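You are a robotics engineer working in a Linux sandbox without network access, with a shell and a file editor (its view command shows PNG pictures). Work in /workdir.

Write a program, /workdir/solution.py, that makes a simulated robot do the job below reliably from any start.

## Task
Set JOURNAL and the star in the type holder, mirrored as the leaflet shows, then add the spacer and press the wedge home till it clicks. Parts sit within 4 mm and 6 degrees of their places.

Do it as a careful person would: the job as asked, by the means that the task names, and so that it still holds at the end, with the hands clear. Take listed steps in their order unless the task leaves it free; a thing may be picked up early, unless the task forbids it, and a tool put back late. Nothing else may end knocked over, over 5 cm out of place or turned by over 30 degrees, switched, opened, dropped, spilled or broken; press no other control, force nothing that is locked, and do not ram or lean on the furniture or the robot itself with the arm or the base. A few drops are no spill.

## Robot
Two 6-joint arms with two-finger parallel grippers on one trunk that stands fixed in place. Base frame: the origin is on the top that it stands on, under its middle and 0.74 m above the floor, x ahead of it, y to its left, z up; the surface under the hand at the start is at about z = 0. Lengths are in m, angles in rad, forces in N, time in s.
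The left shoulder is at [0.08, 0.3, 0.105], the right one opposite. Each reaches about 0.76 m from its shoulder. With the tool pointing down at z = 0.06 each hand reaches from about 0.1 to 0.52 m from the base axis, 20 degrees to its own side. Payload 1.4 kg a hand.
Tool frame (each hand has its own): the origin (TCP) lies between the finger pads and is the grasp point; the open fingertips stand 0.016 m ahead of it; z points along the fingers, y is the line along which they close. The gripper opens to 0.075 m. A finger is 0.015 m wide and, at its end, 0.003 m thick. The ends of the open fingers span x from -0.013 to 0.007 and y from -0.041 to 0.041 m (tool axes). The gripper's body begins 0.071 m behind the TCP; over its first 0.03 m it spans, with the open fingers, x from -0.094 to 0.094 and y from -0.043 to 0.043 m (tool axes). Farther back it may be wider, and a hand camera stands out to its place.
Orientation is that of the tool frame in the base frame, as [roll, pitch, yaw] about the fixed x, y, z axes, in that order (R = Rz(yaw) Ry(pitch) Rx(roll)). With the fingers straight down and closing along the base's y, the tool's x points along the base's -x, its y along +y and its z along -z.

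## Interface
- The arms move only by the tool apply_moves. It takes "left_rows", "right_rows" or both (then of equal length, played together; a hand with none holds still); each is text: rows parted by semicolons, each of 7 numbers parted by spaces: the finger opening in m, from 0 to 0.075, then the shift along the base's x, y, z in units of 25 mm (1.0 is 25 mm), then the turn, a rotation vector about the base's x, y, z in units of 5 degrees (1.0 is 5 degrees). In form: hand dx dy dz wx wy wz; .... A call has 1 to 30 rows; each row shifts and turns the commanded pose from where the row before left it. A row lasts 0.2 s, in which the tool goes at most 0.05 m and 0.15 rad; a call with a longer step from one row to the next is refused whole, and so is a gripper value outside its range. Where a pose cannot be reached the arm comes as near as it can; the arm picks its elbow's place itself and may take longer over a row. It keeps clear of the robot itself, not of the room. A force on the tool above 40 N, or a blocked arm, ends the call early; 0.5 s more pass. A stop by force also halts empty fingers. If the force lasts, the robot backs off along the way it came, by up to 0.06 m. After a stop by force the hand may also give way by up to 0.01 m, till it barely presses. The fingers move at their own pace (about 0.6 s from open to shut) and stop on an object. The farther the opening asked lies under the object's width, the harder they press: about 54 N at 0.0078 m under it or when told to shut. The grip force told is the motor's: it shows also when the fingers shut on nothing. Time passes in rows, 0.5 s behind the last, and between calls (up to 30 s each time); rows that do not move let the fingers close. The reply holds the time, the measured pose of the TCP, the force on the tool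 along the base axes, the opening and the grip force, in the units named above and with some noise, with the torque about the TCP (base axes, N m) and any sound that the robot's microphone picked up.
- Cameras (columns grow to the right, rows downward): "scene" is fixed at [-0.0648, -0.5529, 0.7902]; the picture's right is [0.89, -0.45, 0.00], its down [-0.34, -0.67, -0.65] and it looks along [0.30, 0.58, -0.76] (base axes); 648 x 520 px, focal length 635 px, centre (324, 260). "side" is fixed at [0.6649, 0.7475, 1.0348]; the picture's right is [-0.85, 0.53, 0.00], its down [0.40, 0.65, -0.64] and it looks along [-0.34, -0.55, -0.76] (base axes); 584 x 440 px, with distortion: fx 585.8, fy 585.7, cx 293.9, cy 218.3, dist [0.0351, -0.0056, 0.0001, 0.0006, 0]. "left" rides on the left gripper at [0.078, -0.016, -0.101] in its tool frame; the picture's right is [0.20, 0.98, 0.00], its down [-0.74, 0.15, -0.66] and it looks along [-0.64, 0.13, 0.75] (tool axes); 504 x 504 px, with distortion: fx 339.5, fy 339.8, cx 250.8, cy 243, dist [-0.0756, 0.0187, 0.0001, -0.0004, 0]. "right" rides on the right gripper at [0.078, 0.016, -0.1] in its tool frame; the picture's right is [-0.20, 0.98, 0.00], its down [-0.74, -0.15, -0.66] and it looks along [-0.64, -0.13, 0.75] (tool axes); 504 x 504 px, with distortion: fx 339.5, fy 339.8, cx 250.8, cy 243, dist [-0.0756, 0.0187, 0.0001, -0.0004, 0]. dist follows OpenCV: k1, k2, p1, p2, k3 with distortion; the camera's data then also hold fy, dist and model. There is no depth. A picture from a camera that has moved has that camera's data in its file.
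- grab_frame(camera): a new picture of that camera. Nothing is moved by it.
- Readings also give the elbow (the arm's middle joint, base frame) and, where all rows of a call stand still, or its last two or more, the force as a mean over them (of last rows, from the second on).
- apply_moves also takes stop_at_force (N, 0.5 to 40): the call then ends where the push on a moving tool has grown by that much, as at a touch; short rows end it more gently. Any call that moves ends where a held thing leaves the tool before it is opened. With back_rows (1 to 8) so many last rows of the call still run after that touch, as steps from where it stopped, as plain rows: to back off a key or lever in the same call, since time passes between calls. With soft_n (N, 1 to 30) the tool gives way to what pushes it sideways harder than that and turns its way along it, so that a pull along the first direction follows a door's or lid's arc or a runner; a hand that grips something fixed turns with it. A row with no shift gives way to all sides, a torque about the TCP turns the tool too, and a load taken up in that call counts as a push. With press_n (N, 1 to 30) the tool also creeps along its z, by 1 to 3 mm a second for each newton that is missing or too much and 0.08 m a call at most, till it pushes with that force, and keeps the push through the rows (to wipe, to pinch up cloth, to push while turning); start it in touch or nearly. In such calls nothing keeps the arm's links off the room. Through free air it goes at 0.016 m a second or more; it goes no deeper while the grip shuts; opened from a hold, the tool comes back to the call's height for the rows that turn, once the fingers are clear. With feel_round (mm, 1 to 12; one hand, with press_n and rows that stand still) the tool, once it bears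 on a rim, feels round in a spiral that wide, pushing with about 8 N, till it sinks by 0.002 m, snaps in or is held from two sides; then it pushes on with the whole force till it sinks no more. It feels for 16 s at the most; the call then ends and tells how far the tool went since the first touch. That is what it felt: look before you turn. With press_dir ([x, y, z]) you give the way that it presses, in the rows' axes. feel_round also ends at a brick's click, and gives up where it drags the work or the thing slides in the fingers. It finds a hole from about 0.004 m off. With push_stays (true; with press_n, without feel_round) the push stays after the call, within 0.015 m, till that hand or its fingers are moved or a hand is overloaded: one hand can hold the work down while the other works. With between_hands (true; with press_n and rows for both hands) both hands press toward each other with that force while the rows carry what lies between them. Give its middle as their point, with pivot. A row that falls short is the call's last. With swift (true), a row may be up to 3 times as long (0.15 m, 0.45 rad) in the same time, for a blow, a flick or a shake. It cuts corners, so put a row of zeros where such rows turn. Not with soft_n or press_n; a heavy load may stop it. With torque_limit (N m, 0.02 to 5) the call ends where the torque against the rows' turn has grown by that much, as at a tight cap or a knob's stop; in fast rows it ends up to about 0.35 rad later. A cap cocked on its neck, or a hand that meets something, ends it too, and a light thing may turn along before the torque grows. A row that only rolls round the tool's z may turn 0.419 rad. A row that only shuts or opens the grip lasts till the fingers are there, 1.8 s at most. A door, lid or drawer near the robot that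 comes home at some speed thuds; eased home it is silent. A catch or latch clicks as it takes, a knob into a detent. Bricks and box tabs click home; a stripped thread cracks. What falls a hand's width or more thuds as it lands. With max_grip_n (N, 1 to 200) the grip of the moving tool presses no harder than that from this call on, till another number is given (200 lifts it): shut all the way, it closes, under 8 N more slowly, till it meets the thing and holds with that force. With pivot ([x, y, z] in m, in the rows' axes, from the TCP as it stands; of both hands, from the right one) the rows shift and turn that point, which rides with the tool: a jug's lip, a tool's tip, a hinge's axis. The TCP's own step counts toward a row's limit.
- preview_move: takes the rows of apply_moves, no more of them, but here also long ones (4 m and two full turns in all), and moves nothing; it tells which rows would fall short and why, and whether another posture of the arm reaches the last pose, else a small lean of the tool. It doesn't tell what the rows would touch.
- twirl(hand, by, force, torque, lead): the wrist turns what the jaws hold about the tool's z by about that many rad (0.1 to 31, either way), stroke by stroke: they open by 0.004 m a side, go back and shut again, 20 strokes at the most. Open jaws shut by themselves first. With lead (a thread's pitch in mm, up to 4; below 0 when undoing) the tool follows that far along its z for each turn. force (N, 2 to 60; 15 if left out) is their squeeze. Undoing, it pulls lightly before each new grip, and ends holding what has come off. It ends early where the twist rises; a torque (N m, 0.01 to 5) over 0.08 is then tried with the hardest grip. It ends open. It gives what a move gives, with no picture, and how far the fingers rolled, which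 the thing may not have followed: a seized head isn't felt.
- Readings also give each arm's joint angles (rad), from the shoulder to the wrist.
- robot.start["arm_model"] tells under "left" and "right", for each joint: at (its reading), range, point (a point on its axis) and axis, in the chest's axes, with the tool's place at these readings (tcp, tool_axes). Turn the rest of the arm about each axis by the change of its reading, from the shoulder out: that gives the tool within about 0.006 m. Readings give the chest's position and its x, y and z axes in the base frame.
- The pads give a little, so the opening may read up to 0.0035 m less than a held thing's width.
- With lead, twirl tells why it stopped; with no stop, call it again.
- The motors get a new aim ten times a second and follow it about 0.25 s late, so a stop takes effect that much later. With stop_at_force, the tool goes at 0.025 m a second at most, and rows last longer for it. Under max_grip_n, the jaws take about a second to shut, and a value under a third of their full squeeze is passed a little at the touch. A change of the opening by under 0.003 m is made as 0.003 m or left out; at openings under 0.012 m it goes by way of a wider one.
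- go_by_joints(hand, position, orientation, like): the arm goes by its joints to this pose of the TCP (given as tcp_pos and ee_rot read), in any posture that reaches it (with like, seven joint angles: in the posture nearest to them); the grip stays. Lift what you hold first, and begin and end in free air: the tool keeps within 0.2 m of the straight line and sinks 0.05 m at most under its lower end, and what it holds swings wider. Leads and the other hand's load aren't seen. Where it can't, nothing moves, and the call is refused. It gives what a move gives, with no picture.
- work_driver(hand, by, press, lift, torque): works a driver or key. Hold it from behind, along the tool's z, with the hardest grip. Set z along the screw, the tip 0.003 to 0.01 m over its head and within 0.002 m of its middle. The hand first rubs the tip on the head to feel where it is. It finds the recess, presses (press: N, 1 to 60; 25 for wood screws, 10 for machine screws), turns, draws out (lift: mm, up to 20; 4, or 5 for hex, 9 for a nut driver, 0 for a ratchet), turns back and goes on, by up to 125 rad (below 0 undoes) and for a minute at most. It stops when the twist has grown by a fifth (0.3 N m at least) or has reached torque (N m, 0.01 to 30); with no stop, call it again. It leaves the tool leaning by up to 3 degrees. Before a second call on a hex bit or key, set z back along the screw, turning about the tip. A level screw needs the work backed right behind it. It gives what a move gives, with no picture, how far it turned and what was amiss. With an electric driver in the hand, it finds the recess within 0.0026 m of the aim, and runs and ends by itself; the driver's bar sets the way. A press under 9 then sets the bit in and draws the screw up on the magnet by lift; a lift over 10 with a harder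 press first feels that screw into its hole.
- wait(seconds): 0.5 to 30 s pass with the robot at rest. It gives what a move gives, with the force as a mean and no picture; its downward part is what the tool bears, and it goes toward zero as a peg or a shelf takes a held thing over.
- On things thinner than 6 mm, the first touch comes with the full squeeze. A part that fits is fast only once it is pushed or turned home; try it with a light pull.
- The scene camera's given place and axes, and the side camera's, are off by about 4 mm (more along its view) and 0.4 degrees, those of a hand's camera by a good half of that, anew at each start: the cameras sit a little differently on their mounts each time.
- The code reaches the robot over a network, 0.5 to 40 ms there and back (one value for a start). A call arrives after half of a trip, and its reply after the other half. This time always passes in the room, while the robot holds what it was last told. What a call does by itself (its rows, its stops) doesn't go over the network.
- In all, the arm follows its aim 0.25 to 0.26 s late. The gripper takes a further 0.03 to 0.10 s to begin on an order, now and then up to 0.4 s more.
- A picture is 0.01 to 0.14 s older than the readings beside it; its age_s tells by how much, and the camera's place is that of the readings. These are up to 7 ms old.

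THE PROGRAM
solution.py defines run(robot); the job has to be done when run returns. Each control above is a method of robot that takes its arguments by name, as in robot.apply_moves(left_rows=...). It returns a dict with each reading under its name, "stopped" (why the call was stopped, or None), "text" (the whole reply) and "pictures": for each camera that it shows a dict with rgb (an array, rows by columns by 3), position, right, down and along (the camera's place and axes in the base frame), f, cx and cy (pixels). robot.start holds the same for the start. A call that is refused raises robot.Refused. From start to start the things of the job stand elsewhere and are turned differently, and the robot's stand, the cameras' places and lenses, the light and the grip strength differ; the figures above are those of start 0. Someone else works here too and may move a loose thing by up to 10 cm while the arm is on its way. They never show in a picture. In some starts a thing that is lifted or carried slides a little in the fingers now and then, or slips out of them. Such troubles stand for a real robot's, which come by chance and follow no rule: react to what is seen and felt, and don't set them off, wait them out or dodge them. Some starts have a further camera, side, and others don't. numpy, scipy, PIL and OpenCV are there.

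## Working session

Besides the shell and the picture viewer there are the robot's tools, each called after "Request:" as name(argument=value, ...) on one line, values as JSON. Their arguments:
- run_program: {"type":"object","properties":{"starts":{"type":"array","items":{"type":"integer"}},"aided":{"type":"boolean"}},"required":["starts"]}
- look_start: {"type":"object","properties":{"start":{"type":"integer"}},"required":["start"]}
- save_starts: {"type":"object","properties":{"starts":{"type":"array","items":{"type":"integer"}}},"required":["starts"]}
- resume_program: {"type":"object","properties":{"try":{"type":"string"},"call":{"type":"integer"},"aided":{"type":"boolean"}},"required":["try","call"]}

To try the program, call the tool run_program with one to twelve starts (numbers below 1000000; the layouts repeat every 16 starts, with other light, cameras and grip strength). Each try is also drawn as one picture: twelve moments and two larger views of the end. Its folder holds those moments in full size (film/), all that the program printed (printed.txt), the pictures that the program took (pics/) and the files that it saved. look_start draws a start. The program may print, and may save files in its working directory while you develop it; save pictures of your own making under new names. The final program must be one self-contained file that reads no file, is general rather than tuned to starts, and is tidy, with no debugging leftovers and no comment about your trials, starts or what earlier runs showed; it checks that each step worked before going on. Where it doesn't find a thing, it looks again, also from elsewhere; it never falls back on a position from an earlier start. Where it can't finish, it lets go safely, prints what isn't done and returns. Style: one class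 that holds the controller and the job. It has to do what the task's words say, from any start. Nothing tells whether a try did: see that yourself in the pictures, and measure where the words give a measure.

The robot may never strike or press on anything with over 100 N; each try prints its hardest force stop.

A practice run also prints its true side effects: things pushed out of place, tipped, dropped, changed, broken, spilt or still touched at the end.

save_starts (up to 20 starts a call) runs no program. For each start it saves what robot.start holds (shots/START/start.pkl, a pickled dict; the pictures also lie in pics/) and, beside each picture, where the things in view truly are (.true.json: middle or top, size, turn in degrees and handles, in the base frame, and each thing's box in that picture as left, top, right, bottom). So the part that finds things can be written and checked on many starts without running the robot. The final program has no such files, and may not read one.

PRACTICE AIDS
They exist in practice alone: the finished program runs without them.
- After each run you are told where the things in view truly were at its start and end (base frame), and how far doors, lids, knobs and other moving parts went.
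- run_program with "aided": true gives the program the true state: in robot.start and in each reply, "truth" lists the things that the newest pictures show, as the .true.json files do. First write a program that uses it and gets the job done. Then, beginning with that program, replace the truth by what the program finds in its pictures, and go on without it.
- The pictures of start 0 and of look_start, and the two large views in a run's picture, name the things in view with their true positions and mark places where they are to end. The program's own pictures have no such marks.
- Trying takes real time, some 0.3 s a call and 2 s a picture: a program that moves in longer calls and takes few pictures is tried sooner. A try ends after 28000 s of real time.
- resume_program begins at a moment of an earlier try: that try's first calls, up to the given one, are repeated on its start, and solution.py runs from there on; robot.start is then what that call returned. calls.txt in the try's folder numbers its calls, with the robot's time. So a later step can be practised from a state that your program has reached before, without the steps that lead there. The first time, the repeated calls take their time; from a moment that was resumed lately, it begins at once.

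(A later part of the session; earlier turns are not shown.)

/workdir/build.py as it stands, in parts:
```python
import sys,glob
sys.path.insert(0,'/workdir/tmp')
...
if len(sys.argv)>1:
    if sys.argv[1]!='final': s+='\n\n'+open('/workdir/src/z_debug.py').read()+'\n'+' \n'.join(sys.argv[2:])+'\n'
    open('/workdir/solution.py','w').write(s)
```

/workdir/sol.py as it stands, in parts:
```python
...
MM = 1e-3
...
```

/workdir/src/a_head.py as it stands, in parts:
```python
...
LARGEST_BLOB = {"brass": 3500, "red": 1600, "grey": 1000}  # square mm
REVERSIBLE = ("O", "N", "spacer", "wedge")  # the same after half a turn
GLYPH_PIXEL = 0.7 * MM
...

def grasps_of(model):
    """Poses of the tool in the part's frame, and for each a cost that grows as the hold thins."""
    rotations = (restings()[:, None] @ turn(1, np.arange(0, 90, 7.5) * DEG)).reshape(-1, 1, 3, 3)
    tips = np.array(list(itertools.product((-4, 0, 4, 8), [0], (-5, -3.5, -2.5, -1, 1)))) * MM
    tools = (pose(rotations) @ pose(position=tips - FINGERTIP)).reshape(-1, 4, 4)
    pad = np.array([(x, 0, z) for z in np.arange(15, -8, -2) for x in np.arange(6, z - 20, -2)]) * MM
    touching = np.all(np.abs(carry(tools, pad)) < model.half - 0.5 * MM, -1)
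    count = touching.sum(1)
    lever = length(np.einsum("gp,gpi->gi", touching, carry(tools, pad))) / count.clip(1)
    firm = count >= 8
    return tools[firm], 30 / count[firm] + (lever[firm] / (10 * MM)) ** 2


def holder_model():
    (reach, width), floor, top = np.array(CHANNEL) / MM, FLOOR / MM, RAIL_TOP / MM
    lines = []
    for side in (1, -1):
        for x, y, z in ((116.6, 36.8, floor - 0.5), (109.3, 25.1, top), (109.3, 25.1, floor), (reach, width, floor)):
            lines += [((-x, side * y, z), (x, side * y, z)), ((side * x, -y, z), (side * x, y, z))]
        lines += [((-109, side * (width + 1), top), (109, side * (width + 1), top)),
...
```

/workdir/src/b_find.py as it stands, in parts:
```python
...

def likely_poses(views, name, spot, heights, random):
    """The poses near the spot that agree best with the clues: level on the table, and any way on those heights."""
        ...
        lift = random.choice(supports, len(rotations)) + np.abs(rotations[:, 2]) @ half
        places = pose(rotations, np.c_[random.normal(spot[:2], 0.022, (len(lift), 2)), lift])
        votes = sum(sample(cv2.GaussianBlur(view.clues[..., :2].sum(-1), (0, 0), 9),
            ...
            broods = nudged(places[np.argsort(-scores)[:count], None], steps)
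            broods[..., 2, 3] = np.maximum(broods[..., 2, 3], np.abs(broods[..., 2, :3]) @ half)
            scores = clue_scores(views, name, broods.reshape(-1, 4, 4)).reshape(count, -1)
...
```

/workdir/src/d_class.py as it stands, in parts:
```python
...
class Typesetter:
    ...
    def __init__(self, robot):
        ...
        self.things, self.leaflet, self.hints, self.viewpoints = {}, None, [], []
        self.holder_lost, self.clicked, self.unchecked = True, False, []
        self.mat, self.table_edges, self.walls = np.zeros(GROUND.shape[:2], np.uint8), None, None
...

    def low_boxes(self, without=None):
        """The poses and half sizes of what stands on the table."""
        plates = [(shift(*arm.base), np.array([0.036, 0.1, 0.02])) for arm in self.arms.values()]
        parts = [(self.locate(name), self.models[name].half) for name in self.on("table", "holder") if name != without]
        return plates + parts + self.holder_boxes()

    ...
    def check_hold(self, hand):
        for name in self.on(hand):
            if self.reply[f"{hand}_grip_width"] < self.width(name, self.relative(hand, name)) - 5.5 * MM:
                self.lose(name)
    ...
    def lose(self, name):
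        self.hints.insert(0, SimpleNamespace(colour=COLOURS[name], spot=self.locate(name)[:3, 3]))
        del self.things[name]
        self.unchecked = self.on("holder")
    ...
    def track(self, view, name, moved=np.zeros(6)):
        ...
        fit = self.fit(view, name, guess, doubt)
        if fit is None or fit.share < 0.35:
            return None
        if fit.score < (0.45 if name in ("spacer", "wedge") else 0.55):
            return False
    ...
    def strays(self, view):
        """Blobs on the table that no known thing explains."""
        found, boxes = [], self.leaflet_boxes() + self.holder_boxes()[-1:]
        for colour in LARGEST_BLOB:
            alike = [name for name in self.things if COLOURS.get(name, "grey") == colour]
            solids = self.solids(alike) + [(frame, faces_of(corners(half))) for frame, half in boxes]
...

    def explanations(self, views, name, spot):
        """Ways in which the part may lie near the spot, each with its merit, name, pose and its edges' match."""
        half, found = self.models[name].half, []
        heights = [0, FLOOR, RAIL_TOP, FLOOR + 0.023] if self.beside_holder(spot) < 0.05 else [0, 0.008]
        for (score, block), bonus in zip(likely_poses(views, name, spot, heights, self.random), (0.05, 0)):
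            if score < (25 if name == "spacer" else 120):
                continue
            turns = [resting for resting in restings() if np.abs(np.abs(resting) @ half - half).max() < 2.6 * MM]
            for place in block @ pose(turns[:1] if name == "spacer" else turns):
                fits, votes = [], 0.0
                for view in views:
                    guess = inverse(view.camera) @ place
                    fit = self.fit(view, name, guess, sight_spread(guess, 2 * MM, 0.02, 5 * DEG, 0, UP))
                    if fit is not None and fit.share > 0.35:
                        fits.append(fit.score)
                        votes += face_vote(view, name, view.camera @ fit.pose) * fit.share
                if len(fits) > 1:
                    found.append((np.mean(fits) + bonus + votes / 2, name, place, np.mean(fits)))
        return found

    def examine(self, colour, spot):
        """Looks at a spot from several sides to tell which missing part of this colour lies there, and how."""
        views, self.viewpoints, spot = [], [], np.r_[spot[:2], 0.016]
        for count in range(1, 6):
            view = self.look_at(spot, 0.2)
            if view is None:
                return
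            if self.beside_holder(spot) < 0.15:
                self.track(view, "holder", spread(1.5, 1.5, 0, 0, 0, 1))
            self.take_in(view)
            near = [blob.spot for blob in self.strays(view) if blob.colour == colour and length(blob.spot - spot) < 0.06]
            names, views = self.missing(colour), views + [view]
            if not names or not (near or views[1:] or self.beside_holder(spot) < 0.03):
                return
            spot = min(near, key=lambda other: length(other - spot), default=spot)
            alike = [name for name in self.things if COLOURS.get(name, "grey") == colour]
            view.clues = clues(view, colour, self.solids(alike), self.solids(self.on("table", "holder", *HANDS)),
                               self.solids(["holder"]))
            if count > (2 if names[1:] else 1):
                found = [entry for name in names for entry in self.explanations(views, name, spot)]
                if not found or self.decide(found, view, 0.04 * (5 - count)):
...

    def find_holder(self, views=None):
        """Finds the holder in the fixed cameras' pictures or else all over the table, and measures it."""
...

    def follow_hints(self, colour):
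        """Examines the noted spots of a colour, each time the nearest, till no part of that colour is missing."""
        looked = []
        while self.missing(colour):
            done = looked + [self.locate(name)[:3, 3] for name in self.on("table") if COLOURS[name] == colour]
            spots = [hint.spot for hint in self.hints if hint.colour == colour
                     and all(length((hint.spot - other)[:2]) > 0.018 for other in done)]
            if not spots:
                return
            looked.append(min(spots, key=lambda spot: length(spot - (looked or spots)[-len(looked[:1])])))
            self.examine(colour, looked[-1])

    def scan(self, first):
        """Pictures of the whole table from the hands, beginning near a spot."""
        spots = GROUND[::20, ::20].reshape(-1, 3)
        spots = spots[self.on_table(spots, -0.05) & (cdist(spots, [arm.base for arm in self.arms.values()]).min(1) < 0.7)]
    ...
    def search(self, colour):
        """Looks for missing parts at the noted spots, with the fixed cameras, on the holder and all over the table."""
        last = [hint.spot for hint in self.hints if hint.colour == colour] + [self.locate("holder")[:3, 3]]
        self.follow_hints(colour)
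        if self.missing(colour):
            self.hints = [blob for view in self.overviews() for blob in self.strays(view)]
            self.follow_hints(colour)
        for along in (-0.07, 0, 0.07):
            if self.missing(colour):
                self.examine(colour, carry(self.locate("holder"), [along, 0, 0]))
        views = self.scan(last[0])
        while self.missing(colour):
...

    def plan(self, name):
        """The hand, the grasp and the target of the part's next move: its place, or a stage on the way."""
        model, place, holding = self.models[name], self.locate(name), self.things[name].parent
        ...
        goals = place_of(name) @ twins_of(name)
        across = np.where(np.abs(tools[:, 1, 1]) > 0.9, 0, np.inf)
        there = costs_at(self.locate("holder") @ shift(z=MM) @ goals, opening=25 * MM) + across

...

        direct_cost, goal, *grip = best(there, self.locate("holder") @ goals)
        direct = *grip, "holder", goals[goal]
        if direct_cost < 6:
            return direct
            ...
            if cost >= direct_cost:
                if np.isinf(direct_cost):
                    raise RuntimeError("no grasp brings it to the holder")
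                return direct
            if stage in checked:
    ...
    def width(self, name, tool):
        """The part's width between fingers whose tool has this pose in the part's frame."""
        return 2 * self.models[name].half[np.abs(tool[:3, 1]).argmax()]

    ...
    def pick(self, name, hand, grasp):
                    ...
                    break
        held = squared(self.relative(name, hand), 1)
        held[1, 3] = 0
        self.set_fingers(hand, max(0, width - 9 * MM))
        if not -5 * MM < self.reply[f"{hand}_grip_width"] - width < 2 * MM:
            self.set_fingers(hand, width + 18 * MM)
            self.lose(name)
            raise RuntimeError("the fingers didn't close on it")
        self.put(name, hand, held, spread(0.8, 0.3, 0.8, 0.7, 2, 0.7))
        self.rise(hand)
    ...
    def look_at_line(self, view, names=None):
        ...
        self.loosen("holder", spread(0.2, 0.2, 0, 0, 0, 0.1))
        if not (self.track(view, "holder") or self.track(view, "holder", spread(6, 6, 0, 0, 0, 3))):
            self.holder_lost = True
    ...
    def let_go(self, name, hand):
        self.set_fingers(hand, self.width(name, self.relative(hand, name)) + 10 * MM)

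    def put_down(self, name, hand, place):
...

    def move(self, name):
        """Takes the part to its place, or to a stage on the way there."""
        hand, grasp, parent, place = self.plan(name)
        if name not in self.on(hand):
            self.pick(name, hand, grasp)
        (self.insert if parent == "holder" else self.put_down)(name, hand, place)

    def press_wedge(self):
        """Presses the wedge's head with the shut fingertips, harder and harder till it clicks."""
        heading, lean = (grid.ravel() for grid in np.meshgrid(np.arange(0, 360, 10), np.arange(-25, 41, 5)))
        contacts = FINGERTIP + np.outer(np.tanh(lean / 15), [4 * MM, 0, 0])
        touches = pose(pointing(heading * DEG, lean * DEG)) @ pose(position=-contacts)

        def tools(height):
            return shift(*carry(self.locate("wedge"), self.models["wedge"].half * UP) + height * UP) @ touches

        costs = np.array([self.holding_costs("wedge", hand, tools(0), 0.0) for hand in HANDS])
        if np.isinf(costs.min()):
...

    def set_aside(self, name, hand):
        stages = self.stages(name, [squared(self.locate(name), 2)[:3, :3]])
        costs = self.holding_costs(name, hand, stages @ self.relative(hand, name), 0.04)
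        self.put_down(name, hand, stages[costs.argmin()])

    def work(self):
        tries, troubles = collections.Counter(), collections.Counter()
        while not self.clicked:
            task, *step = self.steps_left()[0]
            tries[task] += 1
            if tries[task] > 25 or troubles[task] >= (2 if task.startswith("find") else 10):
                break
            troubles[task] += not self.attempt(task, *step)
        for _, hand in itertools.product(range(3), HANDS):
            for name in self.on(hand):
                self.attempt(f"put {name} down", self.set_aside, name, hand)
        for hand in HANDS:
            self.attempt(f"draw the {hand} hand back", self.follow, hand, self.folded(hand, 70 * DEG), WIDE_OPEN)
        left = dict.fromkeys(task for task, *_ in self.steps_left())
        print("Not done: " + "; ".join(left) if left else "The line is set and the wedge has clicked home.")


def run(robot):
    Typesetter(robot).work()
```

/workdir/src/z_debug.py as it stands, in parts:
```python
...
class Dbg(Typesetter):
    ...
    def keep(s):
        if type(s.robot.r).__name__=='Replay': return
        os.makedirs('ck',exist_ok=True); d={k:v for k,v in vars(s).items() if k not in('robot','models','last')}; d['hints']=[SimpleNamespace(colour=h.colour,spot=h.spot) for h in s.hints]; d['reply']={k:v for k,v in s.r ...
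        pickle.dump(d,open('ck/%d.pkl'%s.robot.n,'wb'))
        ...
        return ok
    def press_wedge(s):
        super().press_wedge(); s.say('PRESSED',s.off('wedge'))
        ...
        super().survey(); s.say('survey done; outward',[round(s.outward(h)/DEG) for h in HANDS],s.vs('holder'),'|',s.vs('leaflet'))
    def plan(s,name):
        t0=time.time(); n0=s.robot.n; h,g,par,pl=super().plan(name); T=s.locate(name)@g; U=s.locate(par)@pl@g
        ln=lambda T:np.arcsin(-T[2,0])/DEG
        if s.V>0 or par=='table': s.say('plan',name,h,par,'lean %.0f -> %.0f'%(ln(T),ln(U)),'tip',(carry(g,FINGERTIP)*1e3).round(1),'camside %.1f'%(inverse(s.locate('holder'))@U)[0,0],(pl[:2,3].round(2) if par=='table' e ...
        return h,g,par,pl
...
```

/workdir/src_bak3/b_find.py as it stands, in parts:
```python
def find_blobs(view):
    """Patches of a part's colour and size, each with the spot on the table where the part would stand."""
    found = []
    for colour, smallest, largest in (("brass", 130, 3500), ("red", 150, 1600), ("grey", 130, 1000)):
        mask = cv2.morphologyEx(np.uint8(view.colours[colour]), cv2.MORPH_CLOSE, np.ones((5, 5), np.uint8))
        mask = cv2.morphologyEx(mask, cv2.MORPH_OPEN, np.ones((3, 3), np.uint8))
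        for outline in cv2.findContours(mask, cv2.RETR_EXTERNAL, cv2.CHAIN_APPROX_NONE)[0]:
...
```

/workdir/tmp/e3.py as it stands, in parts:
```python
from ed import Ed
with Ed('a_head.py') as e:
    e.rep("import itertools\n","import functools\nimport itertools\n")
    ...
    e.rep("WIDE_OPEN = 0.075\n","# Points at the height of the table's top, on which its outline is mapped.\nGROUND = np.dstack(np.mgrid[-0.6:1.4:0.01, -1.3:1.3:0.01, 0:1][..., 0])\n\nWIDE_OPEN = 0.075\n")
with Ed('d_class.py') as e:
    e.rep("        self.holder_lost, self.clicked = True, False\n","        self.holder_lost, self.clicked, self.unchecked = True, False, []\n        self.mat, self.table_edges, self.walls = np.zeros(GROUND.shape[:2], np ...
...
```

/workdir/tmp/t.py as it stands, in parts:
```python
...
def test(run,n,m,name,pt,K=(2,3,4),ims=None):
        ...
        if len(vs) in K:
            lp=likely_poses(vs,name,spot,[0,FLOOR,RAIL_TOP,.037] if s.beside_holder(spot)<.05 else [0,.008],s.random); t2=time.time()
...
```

View /workdir/tmp/m.png

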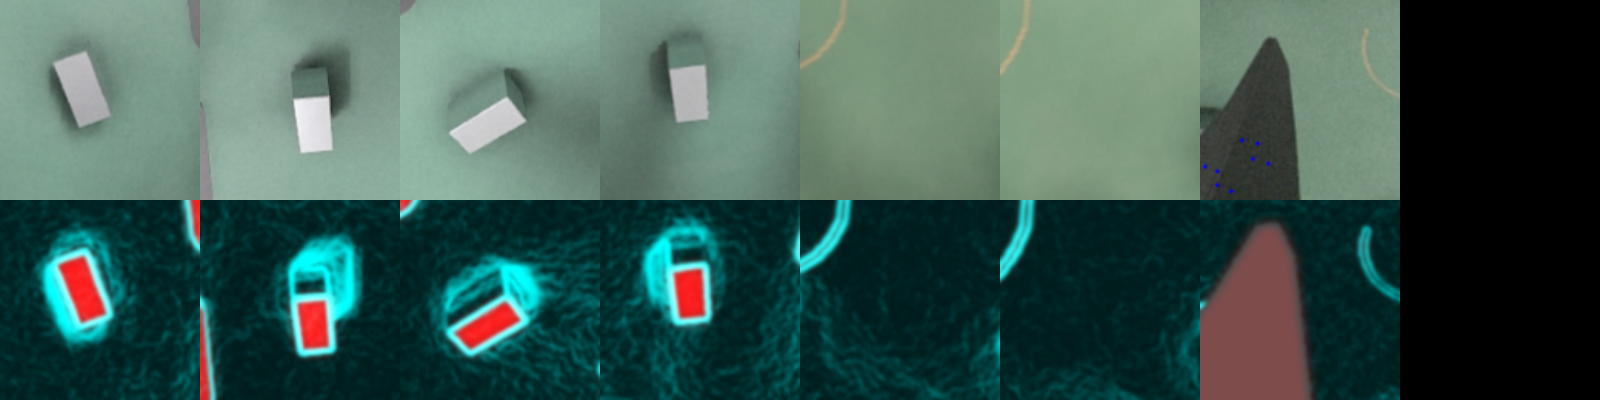

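```bash
cd /workdir && cat > tmp/t3.py <<'E'
exec(open('/workdir/tmp/off.py').read())
def why(run,n,name,drop=()):
    s=restore(run,n)
    for d in drop: s.things.pop(d)
    P=s.locate(name); tools,weak=grasps_of(s.models[name]); T=P@tools; print(name,P[:3,3],np.arctan2(P[1,0],P[0,0])/DEG)
    for h in HANDS:
        ch=np.flatnonzero(T[:,2,2]<-.5); j=s.reach(h,np.stack([T[ch],shift(z=HOVER)@T[ch]])); m=leeway(s.arms[h],j).min(0)
        ok=ch[m>0]; c=s.holding_costs(name,h,T,.041); print(h,'reach',len(ok),'finite',np.isfinite(c).sum())
        if len(ok):
            lo,hi=(s.clearance(h,l[m>0],.041,name) for l in j); rows={}
            for i,k in enumerate(ok):
                key=(round(np.arctan2(-T[k,0,1],T[k,1,1])/DEG),round(np.arcsin(-T[k,2,0])/DEG)); v=np.r_[lo[:,i],hi[:,i]]*1e3
                if key not in rows or v.min()>rows[key][0].min(): rows[key]=(v,c[k],m[m>0][i])
            for k in sorted(rows): print('  ',k,rows[k][0].round(),'cost %.1f margin %.2f'%rows[k][1:])
    return s
if __name__=='__main__':
    why('018_start2',401,'N'); s=why('018_start4',134,'O'); print(s.leaflet,s.vs('leaflet'))
E
python3 tmp/t3.py; grep -v "  held" runs/018_start3/v.txt | cut -c1-150 | sed -n '/SET spacer/,$p' | head -40
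```

```text
N [0.15 0.32 0.01] -44.17078988950943
left reach 358 finite 66
   (-134, -60) [-36. -59.  -6. -62.] cost inf margin 0.12
   (-134, -52) [-32. -62.  13. -65.] cost inf margin 0.09
   (-134, -45) [-20. -67.  26. -66.] cost inf margin 0.05
   (-44, -45) [-4.  6. 34.  3.] cost inf margin 0.04
   (-44, -37) [10.  3. 44.  5.] cost 7.1 margin 0.05
   (-44, -30) [11. -1. 49.  5.] cost inf margin 0.08
   (-44, -22) [10.  1. 52.  1.] cost inf margin 0.11
   (-44, -15) [14. -0. 56.  3.] cost inf margin 0.13
   (-44, -7) [ 15. -11.  58.  -2.] cost inf margin 0.14
   (-44, 0) [ 16. -21.  57.  -7.] cost inf margin 0.16
   (-44, 8) [ 10. -31.  53. -13.] cost inf margin 0.10
   (46, -38) [-7. 22. 39. 20.] cost inf margin 0.05
   (46, -30) [15. 14. 56. 15.] cost 4.1 margin 0.05
   (46, -23) [12. 10. 54. 18.] cost 4.0 margin 0.10
   (46, -15) [16.  7. 57.  9.] cost 4.2 margin 0.11
   (46, -8) [15.  6. 56. 12.] cost 4.0 margin 0.16
   (46, 0) [16. -7. 57.  7.] cost inf margin 0.18
   (46, 7) [ 10. -18.  52.  -1.] cost inf margin 0.12
   (136, -53) [-26. -25.  13. -37.] cost inf margin 0.11
   (136, -45) [-12. -35.  38. -36.] cost inf margin 0.04
   (136, -38) [ -3. -36.  45. -35.] cost inf margin 0.06
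   (136, -30) [ -1. -39.  44. -35.] cost inf margin 0.06
   (136, -23) [  7. -41.  49. -36.] cost inf margin 0.04
right reach 40 finite 0
   (46, 52) [-10. -62.  41. -57.] cost inf margin 0.18
   (46, 60) [-16. -63.  14. -65.] cost inf margin 0.37
O [ 0.52 -0.3   0.01] -174.89759020830164
left reach 0 finite 0
right reach 341 finite 0
   (-85, 0) [11. -8. 53.  6.] cost inf margin 0.04
   (-85, 8) [ 14. -10.  58.  -0.] cost inf margin 0.04
   (-85, 15) [ 16. -15.  64.  -5.] cost inf margin 0.04
   (-85, 23) [ 16. -21.  64. -15.] cost inf margin 0.04
   (-85, 30) [  8. -20.  55. -19.] cost inf margin 0.05
   (5, 7) [ 15. -26.  48. -16.] cost inf margin 0.14
   (5, 15) [ 13. -25.  47. -21.] cost inf margin 0.36
   (5, 22) [  7. -18.  42. -12.] cost inf margin 0.48
   (5, 30) [  9. -12.  44.   0.] cost inf margin 0.60
   (5, 37) [ 7. -6. 42.  0.] cost inf margin 0.70
   (5, 45) [ 5. -3. 41.  0.] cost inf margin 0.79
   (5, 52) [ 4. -3. 40.  0.] cost inf margin 0.78
   (5, 60) [-6. -3. 44. -0.] cost inf margin 0.68
   (95, -38) [  9. -28.  48. -23.] cost inf margin 0.04
   (95, -30) [  9. -23.  46. -24.] cost inf margin 0.06
   (95, -23) [ 12. -23.  55. -24.] cost inf margin 0.09
   (95, -15) [ 17. -16.  64. -21.] cost inf margin 0.07
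   (95, -8) [ 17. -14.  67. -16.] cost inf margin 0.07
   (95, 0) [ 11. -16.  58. -16.] cost inf margin 0.07
   (95, 7) [  9. -19.  59. -15.] cost inf margin 0.05
[[ 0.03  1.    0.    0.47]
 [-1.    0.03  0.   -0.06]
 [ 0.    0.    1.    0.  ]
 [ 0.    0.    0.    1.  ]] vs truth [  -3.    2. -133.] -1 tilt 0/0
#634 t537 SET spacer [ 1.4 -0.1  0.2  0.4  0.2  0.2]
#634 t537 -- end set spacer from 599
#706 t537 plan wedge right table lean 0 -> 0 tip [ 1.  0. -4.] camside 0.8 [ 0.18 -0.61] 14.7s 72
#730 t574 -- end set wedge from 634
#741 t574 plan wedge right holder lean -38 -> 52 tip [1.6 0.  3.8] camside 0.6  4.7s 11
#754 t589   track holder None (np.float64(0.79), np.float64(0.22), 109)
#754 t589   track holder None (np.float64(0.79), np.float64(0.22), 109)
Trouble (set wedge): the holder isn't where it was
#754 t589 -- end set wedge from 730
#772 t606   fuse l holder sc 0.71 n340 odd 118 [ 9.3 -5.1 12.2  0.3  1.4 -0.4] range 5.8%
#777 t616   fuse r holder sc 0.78 n485 odd 46 [10.8  1.3  3.6  0.5  1.1 -1.2] range 1.4%
#780 t622   fuse r holder sc 0.81 n650 odd 37 [-4.4 -2.7  0.5 -0.3  1.6 -0.1] range 0.5%
#780 t622 -- end find the holder from 754
#782 t622 plan wedge right holder lean -10 -> 52 tip [ 1.7 -0.1  4. ] camside 0.6  1.3s 2
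#785 t628   track holder None (np.float64(0.76), np.float64(0.23), 126)
#785 t628   track holder None (np.float64(0.77), np.float64(0.23), 125)
Trouble (set wedge): the holder isn't where it was
#785 t628 -- end set wedge from 780
#811 t658   fuse r holder sc 0.82 n501 odd 89 [12.8  5.7  7.8  0.2  1.6 -1.3] range 2.2%
#811 t658 -- end find the holder from 785
#813 t658 plan wedge right holder lean 3 -> 52 tip [ 1.8 -0.1  4. ] camside 0.6  1.3s 2
#816 t665   track holder None (np.float64(0.63), np.float64(0.28), 175)
#816 t665   track holder None (np.float64(0.77), np.float64(0.24), 137)
Trouble (set wedge): the holder isn't where it was
#816 t665 -- end set wedge from 811
#831 t680   fuse l holder sc 0.78 n371 odd 63 [ -2.8 -10.2  11.6  -0.1  -3.   -3.5] range 3.1%
#834 t684   fuse l holder sc 0.73 n587 odd 32 [14.2  1.5 -7.   0.4  1.2 -1.2] range -1.5%
#839 t693   fuse r holder sc 0.75 n318 odd 54 [14.  -3.7 -3.3 -0.7  1.6  0.3] range -0.3%
#842 t695 -- end find the holder from 816
#844 t695 plan wedge right holder lean 28 -> 51 tip [ 1.8 -0.1  4. ] camside 0.6  1.3s 2
#847 t700   track holder None (np.float64(0.6), np.float64(0.24), 151)
#847 t700   track holder None (np.float64(0.75), np.float64(0.21), 125)
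Trouble (set wedge): the holder isn't where it was
#847 t700 -- end set wedge from 842
#870 t726   fuse r holder sc 0.81 n619 odd 98 [-14.2  -4.   -2.3   0.1   2.6  -1. ] range 0.0%
#873 t730   fuse r holder sc 0.66 n635 odd 37 [-6.   6.7  2.3 -1.   0.2 -1.6] range 0.1%
#873 t730 -- end find the holder from 847
#875 t730 plan wedge right holder lean -46 -> 51 tip [ 1.8 -0.1  4. ] camside 0.6  1.3s 2
#878 t737   track holder None (np.float64(0.55), np.float64(0.26), 164)
#878 t737   track holder None (np.float64(0.67), np.float64(0.24), 142)
```

```bash
cd /workdir && cat > tmp/t4.py <<'E'
exec(open('/workdir/tmp/off.py').read())
def parts(s,hand,joints,opening):
    links,own=s.balls(hand,joints,opening); moving,fixed=np.concatenate([links[:,4:],own],1),s.robot_balls(hand); fixed=fixed[fixed[:,3]>0]
    to_fixed=(cdist(moving[...,:3].reshape(-1,3),fixed[:,:3])-fixed[:,3]).min(1).reshape(len(joints),-1)
    up=(length(own[:,:,None,:3]-links[:,None,:5,:3])-links[:,None,:5,3]).min(2)
    w=dict(fixed=to_fixed-moving[...,3:].sum(-1)+6*MM,upper=up-own[...,3:].sum(-1)+6*MM,wall=s.to_walls(moving)[:,None])
    for i,b in enumerate(s.leaflet_boxes()): w['leaf%d'%i]=box_distance(moving[...,:3],*b)-moving[...,3]-5*MM
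    return {k:(round(v.min()*1e3),int(v.argmin())) for k,v in w.items()}
s=restore('018_start4',134); P=s.locate('O')
for yaw in (-85,5,95,185):
  for lean in (-40,-30,-15,0,15,30,45):
    T=pose(pointing(yaw*DEG,lean*DEG),P[:3,3]+[0,0,.002])@shift(*-FINGERTIP); j=s.reach('right',T[None],-9)
    if np.isnan(j).any(): continue
    print(yaw,lean,j.round(2),round(leeway(s.arms['right'],j)[0],2),parts(s,'right',j,.041))
print(s.arms['right'].limits, len(hand_balls(.04,1)))
E
python3 tmp/t4.py; python3 tmp/v.py 018_start4 18-24 s=600 c=2
```

```text
-85 -40 [[-0.33  1.2   0.63  1.66  0.95  1.04]] -0.12 {'fixed': (123, 0), 'upper': (155, 76), 'wall': (173, 0), 'leaf0': (20, 44), 'leaf1': (23, 10)}
-85 -30 [[-0.29  1.06  0.8   1.51  1.1   1.14]] 0.02 {'fixed': (121, 0), 'upper': (170, 76), 'wall': (194, 0), 'leaf0': (3, 92), 'leaf1': (5, 92)}
-85 -15 [[-0.21  0.91  0.95  1.38  1.34  1.26]] 0.16 {'fixed': (119, 0), 'upper': (186, 76), 'wall': (227, 0), 'leaf0': (-8, 92), 'leaf1': (2, 92)}
-85 0 [[-0.12  0.82  1.05  1.3   1.59  1.36]] 0.23 {'fixed': (117, 0), 'upper': (198, 76), 'wall': (241, 0), 'leaf0': (-7, 94), 'leaf1': (4, 92)}
-85 15 [[-0.01  0.78  1.1   1.27  1.85  1.46]] 0.26 {'fixed': (117, 0), 'upper': (203, 73), 'wall': (257, 0), 'leaf0': (-16, 95), 'leaf1': (-5, 87)}
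-85 30 [[0.09 0.79 1.11 1.29 2.12 1.58]] 0.25 {'fixed': (117, 0), 'upper': (197, 70), 'wall': (275, 0), 'leaf0': (-21, 95), 'leaf1': (-10, 87)}
-85 45 [[0.19 0.86 1.07 1.37 2.37 1.72]] 0.17 {'fixed': (118, 0), 'upper': (181, 70), 'wall': (287, 0), 'leaf0': (-22, 96), 'leaf1': (-11, 84)}
5 0 [[-0.01  1.12  0.48  1.57  1.59 -0.1 ]] -0.03 {'fixed': (122, 0), 'upper': (106, 86), 'wall': (231, 0), 'leaf0': (-19, 87), 'leaf1': (-27, 81)}
5 15 [[-0.02  0.69  1.27  0.95  1.57 -0.11]] 0.42 {'fixed': (115, 0), 'upper': (177, 86), 'wall': (253, 0), 'leaf0': (-23, 84), 'leaf1': (-25, 81)}
5 30 [[-0.03  0.44  1.72  0.48  1.54 -0.11]] 0.64 {'fixed': (110, 0), 'upper': (232, 86), 'wall': (277, 0), 'leaf0': (-19, 81), 'leaf1': (-8, 90)}
5 45 [[-0.04  0.29  2.07  0.02  1.52 -0.1 ]] 0.82 {'fixed': (107, 0), 'upper': (245, 86), 'wall': (302, 0), 'leaf0': (-6, 33), 'leaf1': (23, 90)}
95 -40 [[ 0.31  0.98  1.04  1.34  2.27 -1.29]] 0.19 {'fixed': (120, 0), 'upper': (184, 78), 'wall': (293, 0), 'leaf0': (-32, 98), 'leaf1': (-9, 85)}
95 -30 [[ 0.26  0.9   1.09  1.29  2.11 -1.37]] 0.24 {'fixed': (119, 0), 'upper': (192, 78), 'wall': (291, 0), 'leaf0': (-23, 98), 'leaf1': (-9, 85)}
95 -15 [[ 0.18  0.82  1.13  1.26  1.85 -1.48]] 0.28 {'fixed': (117, 0), 'upper': (201, 78), 'wall': (289, 0), 'leaf0': (-18, 80), 'leaf1': (-11, 85)}
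95 0 [[ 0.08  0.78  1.12  1.27  1.59 -1.58]] 0.26 {'fixed': (117, 0), 'upper': (203, 75), 'wall': (268, 0), 'leaf0': (-17, 79), 'leaf1': (-10, 82)}
95 15 [[-0.03  0.8   1.06  1.33  1.33 -1.69]] 0.2 {'fixed': (117, 0), 'upper': (194, 72), 'wall': (251, 0), 'leaf0': (-24, 79), 'leaf1': (-9, 79)}
95 30 [[-0.13  0.87  0.96  1.45  1.08 -1.82]] 0.09 {'fixed': (118, 0), 'upper': (177, 72), 'wall': (238, 0), 'leaf0': (-18, 79), 'leaf1': (-10, 79)}
95 45 [[-0.22  1.02  0.77  1.66  0.84 -2.  ]] -0.12 {'fixed': (120, 0), 'upper': (154, 72), 'wall': (210, 0), 'leaf0': (10, 88), 'leaf1': (12, 88)}
185 -40 [[-0.06  0.25  2.37 -0.15  1.51  3.02]] -0.96 {'fixed': (106, 0), 'upper': (241, 89), 'wall': (312, 0), 'leaf0': (-6, 65), 'leaf1': (31, 45)}
185 -30 [[-0.05  0.26  2.18  0.2   1.53  3.02]] -0.96 {'fixed': (107, 0), 'upper': (247, 70), 'wall': (291, 0), 'leaf0': (-6, 65), 'leaf1': (27, 93)}
185 -15 [[-0.04  0.38  1.85  0.68  1.56  3.01]] -0.96 {'fixed': (109, 0), 'upper': (240, 89), 'wall': (259, 0), 'leaf0': (-8, 70), 'leaf1': (16, 96)}
185 0 [[-0.03  0.59  1.44  1.14  1.59  3.02]] -0.96 {'fixed': (113, 0), 'upper': (201, 70), 'wall': (230, 0), 'leaf0': (-8, 75), 'leaf1': (5, 96)}
185 15 [[-0.02  0.92  0.86  1.66  1.61  3.03]] -0.97 {'fixed': (119, 0), 'upper': (148, 70), 'wall': (201, 0), 'leaf0': (-23, 85), 'leaf1': (3, 96)}
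[[-2.58 -1.54  0.03 -1.54  0.03 -2.06]
 [ 3.02  2.06  3.05  1.54  3.11  2.06]] 90
```

View /workdir/tmp/m.png

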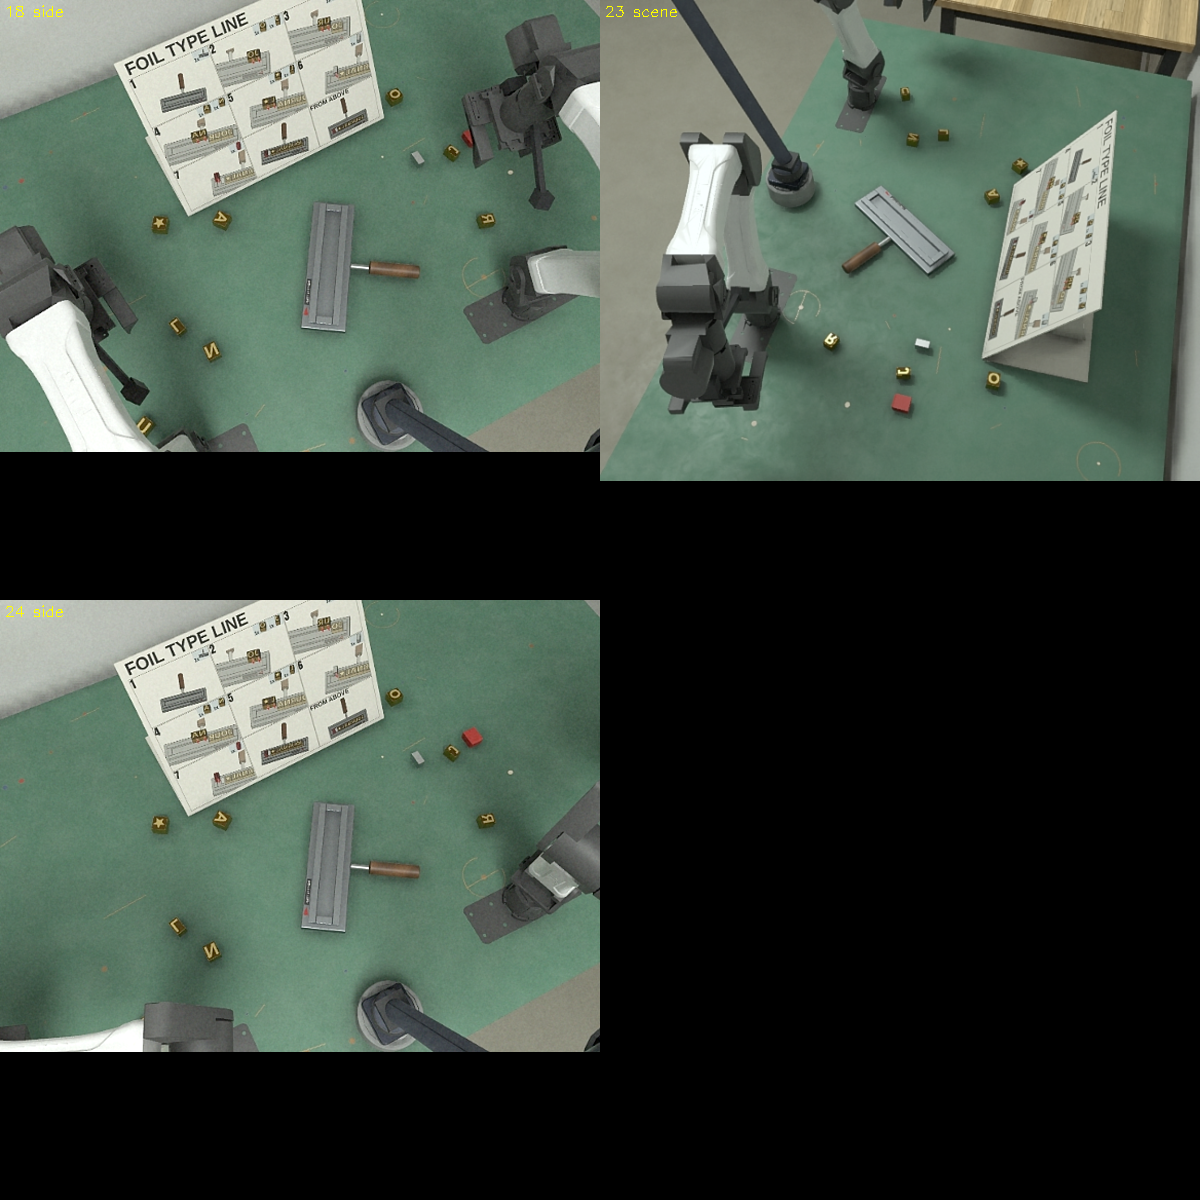

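```bash
cd /workdir/tmp && cat > e4.py <<'E'
from ed import Ed
with Ed('a_head.py') as e:
    e.between('def grasps_of(model):','def holder_model','''def grasps_of(model):
    """Poses of the tool in the part's frame, on two faces or on two opposite edges, and a cost for a thin hold."""
    tips = np.array(list(itertools.product((-4, 0, 4, 8), [0], (-5, -3.5, -2.5, -1, 1)))) * MM
    holds = (pose(turn(1, np.arange(0, 90, 7.5) * DEG))[:, None] @ pose(position=tips - FINGERTIP)).reshape(-1, 4, 4)
    pads = carry(holds, np.array([(x, 0, z) for z in np.arange(15, -8, -2) for x in np.arange(6, z - 20, -2)]) * MM)
    tools, costs = [], []
    for resting in restings():
        x, y, z = model.half @ np.abs(resting)
        for skew, breadth, penalty in ((0, x, 0), (np.arctan2(x, y), 3 * MM, 3)):
            touching = np.all(np.abs(pads) < np.array([breadth, y, z]) - 0.5 * MM, -1)
            count = touching.sum(1)
            lever = length(np.einsum("gp,gpi->gi", touching, pads)) / count.clip(1)
            firm = count >= (11 if skew else 8)
            tools += list(pose(resting @ turn(2, skew)) @ holds[firm])
            costs += list(penalty + 30 / count[firm] + (lever[firm] / (10 * MM)) ** 2)
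    return np.array(tools), np.array(costs)


''')
with Ed('b_find.py') as e:
    e.rep('def likely_poses(views, name, spot, heights, random):','def likely_poses(views, name, spot, radius, heights, random):')
    e.rep('random.normal(spot[:2], 0.022, (len(lift), 2))','spot[:2] + random.uniform(-radius, radius, (len(lift), 2))')
    e.rep('''            broods[..., 2, 3] =''','''            broods[..., :2, 3] = broods[..., :2, 3].clip(spot[:2] - radius, spot[:2] + radius)
            broods[..., 2, 3] =''')
with Ed('d_class.py') as e:
    e.between('    def explanations(','    def find_holder','''    def explanations(self, views, name, spot):
        """Ways in which the part may lie near the spot, each with its merit, name, pose and its edges' match."""
        half, found, raised = self.models[name].half, [], self.beside_holder(spot) < 0.03
        search = (0.04, [0, FLOOR, RAIL_TOP, FLOOR + 0.023]) if raised else (0.02, [0, 0.008])
        for (score, block), bonus in zip(likely_poses(views, name, spot, *search, self.random), (0.05, 0)):
            core = carry(block, corners(half - 3.5 * MM))
            if (score < (25 if name == "spacer" and self.beside_holder(block[:3, 3]) < 0 else 120)
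                    or min(box_distance(core, *box).min() for box in self.low_boxes()) < 0):
                continue
            turns = [resting for resting in restings() if np.abs(np.abs(resting) @ half - half).max() < 2.6 * MM]
            for place in block @ pose(turns[:1] if name == "spacer" else turns):
                fits, votes = [], 0.0
                for view in views:
                    guess = inverse(view.camera) @ place
                    fit = self.fit(view, name, guess, sight_spread(guess, 2 * MM, 0.02, 5 * DEG, 0, UP))
                    if fit is not None and fit.share > 0.35:
                        fits.append(fit.score)
                        votes += face_vote(view, name, view.camera @ fit.pose) * fit.share
                if len(fits) > 1:
                    found.append((np.mean(fits) + bonus + votes / 2, name, place, np.mean(fits)))
        return found

    def examine(self, colour, spot):
        """Looks at a spot from several sides to tell which missing part of this colour lies there, and how."""
        views, self.viewpoints, spot = [], [], np.r_[spot[:2], 0.016]
        for count in range(1, 6):
            view, before = self.look_at(spot, 0.2), self.missing(colour)
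            if view is None:
                return
            if self.beside_holder(spot) < 0.15:
                self.track(view, "holder", spread(1.5, 1.5, 0, 0, 0, 1))
            self.take_in(view)
            near = [blob.spot for blob in self.strays(view)
                    if blob.colour == colour and length(blob.spot - spot) < 0.06]
            names, views = self.missing(colour), views + [view]
            if not names or not (near or names == before and (views[1:] or self.beside_holder(spot) < 0.03)):
                return
            spot = min(near, key=lambda other: length(other - spot), default=spot)
            alike = [name for name in self.things if COLOURS.get(name, "grey") == colour]
            view.clues = clues(view, colour, self.solids(alike), self.solids(self.on("table", "holder", *HANDS)),
                               self.solids(["holder"]))
            if count > (2 if names[1:] else 1):
                found = [entry for name in names for entry in self.explanations(views, name, spot)]
                if not found or self.decide(found, view, 0.04 * (5 - count)):
                    return

    def decide(self, explanations, view, lead):
        """Takes the best explanation into the filter if it has this lead over all that differ from it."""
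        merit, name, place, match = max(explanations, key=lambda entry: entry[0])
        rivals = [other[0] for other in explanations if other[1] != name
                  or length(difference(other[2], place @ twins_of(name))[:, 3:]).min() > 30 * DEG]
        if match < LEAST_MATCH[name] or merit - max(rivals, default=0) < lead:
            return False
        level, lowest = np.abs(place[2, :3]).max() > np.cos(2 * DEG), carry(place, self.models[name].hull)[:, 2].min()
        if level and lowest < 2 * MM:
            self.put_on_table(name, place, 5)
        else:
            parent = "holder" if self.beside_holder(place[:3, 3]) < 0 else "table"
            self.put(name, parent, inverse(self.locate(parent)) @ place, spread(2, 2, 2, 6, 6, 6))
        self.track(view, name)
        return True

''')
    e.rep('''        if fit is None or fit.share < 0.35:
            return None
        if fit.score < (0.45 if name in ("spacer", "wedge") else 0.55):''','''        if fit is None or fit.share < (0.12 if name == "holder" else 0.35):
            return None
        if fit.score < LEAST_MATCH[name]:''')
    e.rep('''        if not (self.track(view, "holder") or self.track(view, "holder", spread(6, 6, 0, 0, 0, 3))):''',
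          '''        if self.track(view, "holder") is False and not self.track(view, "holder", spread(6, 6, 0, 0, 0, 3)):''')
    e.rep('''        plates = [(shift(*arm.base), np.array([0.036, 0.1, 0.02])) for arm in self.arms.values()]
''','')
    e.rep('return plates + parts + self.holder_boxes()','return self.plate_boxes() + parts + self.holder_boxes()')
    e.rep('''    def low_boxes(''','''    def plate_boxes(self):
        return [(shift(*arm.base), np.array([0.036, 0.1, 0.02])) for arm in self.arms.values()]

    def low_boxes(''')
    e.rep('''        found, boxes = [], self.leaflet_boxes() + self.holder_boxes()[-1:]
        for colour in LARGEST_BLOB:
''','''        found = []
        for colour in LARGEST_BLOB:
            boxes = self.leaflet_boxes() + self.holder_boxes()[-1:] + self.plate_boxes() * (colour == "grey")
''')
    e.between('    def follow_hints(','    def scan(','''    def follow_hints(self, colour):
        """Examines the noted spots of a colour, first those seen often and nearby, till no such part is missing."""
        looked = []
        while self.missing(colour):
            done = looked + [self.locate(name)[:3, 3] for name in self.on("table") if COLOURS[name] == colour]
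            spots = [hint.spot[:2] for hint in self.hints if hint.colour == colour
                     and all(length(hint.spot[:2] - other[:2]) > 0.018 for other in done)]
            if not spots:
                return
            sightings = (cdist(spots, spots) < 0.025).sum(1).clip(0, 3)
            ways = length(spots - (looked[-1] if looked else spots[0]))
            looked.append(spots[np.argmin(ways - 0.3 * sightings)])
            self.examine(colour, looked[-1])

''')
    e.rep('''        last = [hint.spot for hint in self.hints if hint.colour == colour] + [self.locate("holder")[:3, 3]]
        self.follow_hints(colour)
''','''        last = [hint.spot for hint in self.hints if hint.colour == colour] + [self.locate("holder")[:3, 3]]
        if self.dropped is not None:
            last.insert(0, self.dropped)
            self.examine(colour, self.dropped)
        self.dropped = None
        self.follow_hints(colour)
        self.hints = [hint for hint in self.hints if hint.colour != colour]
''')
    e.rep('''        self.hints.insert(0, SimpleNamespace(colour=COLOURS[name], spot=self.locate(name)[:3, 3]))
''','''        self.dropped = self.locate(name)[:3, 3]
''')
    e.rep('''self.holder_lost, self.clicked, self.unchecked = True, False, []''','''self.holder_lost, self.clicked, self.unchecked, self.dropped = True, False, [], None''')
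    e.rep('''            if self.reply[f"{hand}_grip_width"] < self.width(name, self.relative(hand, name)) - 5.5 * MM:''',
          '''            if self.reply[f"{hand}_grip_width"] < self.arms[hand].opening + 2.5 * MM < self.arms[hand].held_at:''')
    # planning
    e.rep('''    def plan(self, name):
        """The hand, the grasp and the target of the part's next move: its place, or a stage on the way."""''',
          '''    def plan(self, name, aside=False):
        """The hand, the grasp and the target of the part's next move, which is to its place or to a stage."""''')
    e.rep('''        across = np.where(np.abs(tools[:, 1, 1]) > 0.9, 0, np.inf)
''','''        grazing = (-tools[:, 2, 0] - 0.4).clip(0) * 8
        across = np.where(np.abs(tools[:, 1, 1]) > 0.99, grazing, np.inf)
''')
    e.rep('''        direct_cost, goal, *grip = best(there, self.locate("holder") @ goals)
        direct = *grip, "holder", goals[goal]
''','''        direct_cost, goal, *grip = best(there + (np.inf if aside else 0), self.locate("holder") @ goals)
        direct = (*grip, "holder", goals[goal]) if np.isfinite(direct_cost) else None
''')
    e.rep('''                if np.isinf(direct_cost):
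                    raise RuntimeError("no grasp brings it to the holder")
''','')
    e.rep('''        return 2 * self.models[name].half[np.abs(tool[:3, 1]).argmax()]''','''        return 2 * self.models[name].half @ np.abs(tool[:3, 1])''')
    e.rep('''        held = squared(self.relative(name, hand), 1)
        held[1, 3] = 0
        self.set_fingers(hand, max(0, width - 9 * MM))
        if not -5 * MM < self.reply[f"{hand}_grip_width"] - width < 2 * MM:
''','''        held, on_faces = self.relative(name, hand), np.abs(grasp[:3, 1]).max() > 0.99
        held = squared(held, 1) if on_faces else held
        held[1, 3] = 0
        self.set_fingers(hand, max(0, width - (9 if on_faces else 10) * MM))
        if not -6 * MM < self.reply[f"{hand}_grip_width"] - width < 2 * MM:
''')
    e.rep('''spread(0.8, 0.3, 0.8, 0.7, 2, 0.7))''','''spread(0.8, 0.3, 0.8, 0.7, 2, 0.7 if on_faces else 4))''')
    e.rep(''' + 2.5 * MM < self.arms[hand].held_at:''',''' + 2 * MM:''')
    e.rep('''        self.set_fingers(hand, self.width(name, self.relative(hand, name)) + 10 * MM)
''','''        """Opens the fingers; the caller tells the filter where the part now rests."""
        opening = self.width(name, self.relative(hand, name)) + 10 * MM
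        self.put(name, "table", self.locate(name), spread(2, 2, 2, 3, 3, 3))
        self.set_fingers(hand, opening)
''')
    e.between('    def move(self, name):','    def press_wedge','''    def move(self, name):
        """Takes the part to its place or to a stage on the way there; if it can't, moves a neighbour aside."""
        wanted, plan = name, self.plan(name)
        ways = {other: length(self.relative(other, name)[:3, 3]) for other in self.on("table") if other != name}
        for other in sorted(ways, key=ways.get):
            if plan is None and ways[other] < 0.1 and not self.on(*HANDS):
                name, plan = other, self.plan(other, aside=True)
        if plan is None:
            if wanted not in self.on(*HANDS):
                self.lose(wanted)
            raise RuntimeError("no grasp brings it to the holder")
        hand, grasp, parent, place = plan
        if name not in self.on(hand):
            self.pick(name, hand, grasp)
        (self.insert if parent == "holder" else self.put_down)(name, hand, place)

''')
    e.between('    def set_aside(','\n\ndef run','''    def set_aside(self, name, hand):
        stages = self.stages(name, [squared(self.locate(name), 2)[:3, :3]])
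        costs = self.holding_costs(name, hand, stages @ self.relative(hand, name), 0.04)
        self.put_down(name, hand, stages[costs.argmin()])

    def free_hands(self):
        for _, hand in itertools.product(range(4), HANDS):
            for name in self.on(hand):
                self.attempt(f"put {name} down", self.set_aside, name, hand)

    def work(self):
        tries, troubles = collections.Counter(), collections.Counter()
        while not self.clicked:
            task, *step = self.steps_left()[0]
            tries[task] += 1
            if tries[task] > 25 or troubles[task] >= (2 if task.startswith("find") else 10):
                break
            if not self.attempt(task, *step):
                troubles[task] += 1
                if troubles[task] % 2 == 0 or self.holder_lost:
                    self.free_hands()
        self.free_hands()
        for hand, arm in self.arms.items():
            if arm.parked is not None:
                self.attempt(f"draw the {hand} hand back", self.follow, hand, arm.parked, WIDE_OPEN)
        left = dict.fromkeys(task for task, *_ in self.steps_left())
        print("Not done: " + "; ".join(left) if left else "The line is set and the wedge has clicked home.")
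''')
with Ed('a_head.py') as e:
    e.rep('''REVERSIBLE =''','''LEAST_MATCH = collections.defaultdict(lambda: 0.55, spacer=0.45, wedge=0.45)  # share of edges that a fit has to find
REVERSIBLE =''')
with Ed('z_debug.py') as e:
    e.rep('''    def plan(s,name):
        t0=time.time(); n0=s.robot.n; h,g,par,pl=super().plan(name); T''','''    def plan(s,name,aside=False):
        t0=time.time(); n0=s.robot.n; r=super().plan(name,aside)
        if r is None: s.say('plan',name,'NONE'); return
        h,g,par,pl=r; T''')
    e.rep("'tip',(carry","'DIAG'*int(np.abs(g[:3,1]).max()<.99),'tip',(carry")
    e.rep("d['hints']=","d['dropped']=s.dropped; d['hints']=")
E
python3 e4.py && cd .. && python3 build.py dbg "Dbg.V=1" && sed -i 's/lp=likely_poses(vs,name,spot,/lp=likely_poses(vs,name,spot,.04 if s.beside_holder(spot)<.03 else .02,/' tmp/t.py && python3 tmp/t2.py && python3 tmp/t3.py 2>&1 | awk '/reach|^[NO]/ || ($0 !~ /inf/)' | head -50; python3 - <<'E'
exec(open('/workdir/tmp/off.py').read())
for n in SIZES:
    t,c=grasps_of(part_model(n)); d=np.abs(t[:,:3,1]).max(1)<.99; print(n,len(t),d.sum(),c[d].min().round(1),c[~d].min().round(1),end=' | ')
E
```

```text
[(329, array([  83., -443.,   10.]), 0), (379, array([  85., -445.,   12.]), 17)]
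#82 t112   decide True [('spacer', 0.96, 0.91), ('spacer', 0.91, 0.91)] ('vs truth [-14.  -1.  -0.] -2 tilt 180/0', 'table')
times 0.1 0.4 0.4
[(348, array([  82., -443.,   10.]), 0), (358, array([  83., -443.,   12.]), 3)]
#85 t116   decide True [('spacer', 0.83, 0.78), ('spacer', 0.77, 0.77)] ('vs truth [-13.  -1.  -0.] 177 tilt 180/0', 'table')
times 0.1 0.7 0.6
[(331, array([  83., -443.,   10.]), 0), (340, array([  83., -445.,   11.]), 16)]
#88 t122   decide True [('spacer', 0.84, 0.79), ('spacer', 0.77, 0.77)] ('vs truth [-11.  -0.  -0.] -2 tilt 0/0', 'table')
times 0.1 0.8 1.1
J 6248 832 5.1 0.9 | O 6920 1160 5.1 0.9 | U 6760 1000 5.1 0.9 | R 6684 968 5.1 0.9 | N 6808 1048 5.1 0.9 | A 6952 1192 5.1 0.9 | L 6468 888 5.1 0.9 | star 7032 1272 5.1 0.9 | spacer 5612 624 5.1 1.0 | wedge 6804 1248 4.9 0.9 | <string>:14: RuntimeWarning: invalid value encountered in arccos
Traceback (most recent call last):
  File "/workdir/tmp/t2.py", line 3, in <module>
    test('018_start1',76,92,'spacer',(.089,-.438,.016),ims=ims); test('018_start2',72,121,'spacer',(.185,-.04,.016),ims=ims)
                                                                 ~~~~^^^^^^^^^^^^^^^^^^^^^^^^^^^^^^^^^^^^^^^^^^^^^^^^^^^^^^^
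  File "<string>", line 14, in test
ValueError: cannot convert float NaN to integer
```

```bash
cd /workdir/tmp && cat > e5.py <<'E'
from ed import Ed
with Ed('d_class.py') as e:
    e.rep('''        grazing = (-tools[:, 2, 0] - 0.4).clip(0) * 8
''','''        grazing = 8 * (-(goals[:, None, None] @ tools)[..., 2, 0] - 0.4).clip(0)
''')
    e.rep('''        self.dropped = self.locate(name)[:3, 3]
''','''        self.last_seen[name], self.hints = self.locate(name)[:3, 3], []
''')
    e.rep('self.dropped = True, False, [], None','self.last_seen = True, False, [], {}')
    e.between('        last = [hint.spot for hint','        if self.missing(colour):\n            self.hints = [blob','''        first = self.last_seen.pop(self.missing(colour)[0], None)
        if first is not None:
            self.examine(colour, first)
        self.follow_hints(colour)
''')
    e.rep('views = self.scan(last[0])','views = self.scan(self.locate("holder")[:3, 3] if first is None else first)')
with Ed('z_debug.py') as e:
    e.rep("d['dropped']=s.dropped; ","")
E
python3 e5.py && cd .. && python3 build.py dbg "Dbg.V=1" && python3 tmp/t3.py 2>&1 | awk '/reach|^[NO]/ || ($0 !~ /inf/)' | head -50
```

```text
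N [0.15 0.32 0.01] -44.17078988950943
left reach 456 finite 66
   (-44, -37) [10.  3. 44.  5.] cost 7.1 margin 0.05
   (46, -30) [15. 14. 56. 15.] cost 4.1 margin 0.05
   (46, -23) [12. 10. 54. 18.] cost 4.0 margin 0.10
   (46, -15) [16.  7. 57.  9.] cost 4.2 margin 0.11
   (46, -8) [15.  6. 56. 12.] cost 4.0 margin 0.16
right reach 62 finite 0
O [ 0.52 -0.3   0.01] -174.89759020830164
left reach 0 finite 0
right reach 394 finite 0
[[ 0.03  1.    0.    0.47]
 [-1.    0.03  0.   -0.06]
 [ 0.    0.    1.    0.  ]
 [ 0.    0.    0.    1.  ]] vs truth [  -3.    2. -133.] -1 tilt 0/0
```

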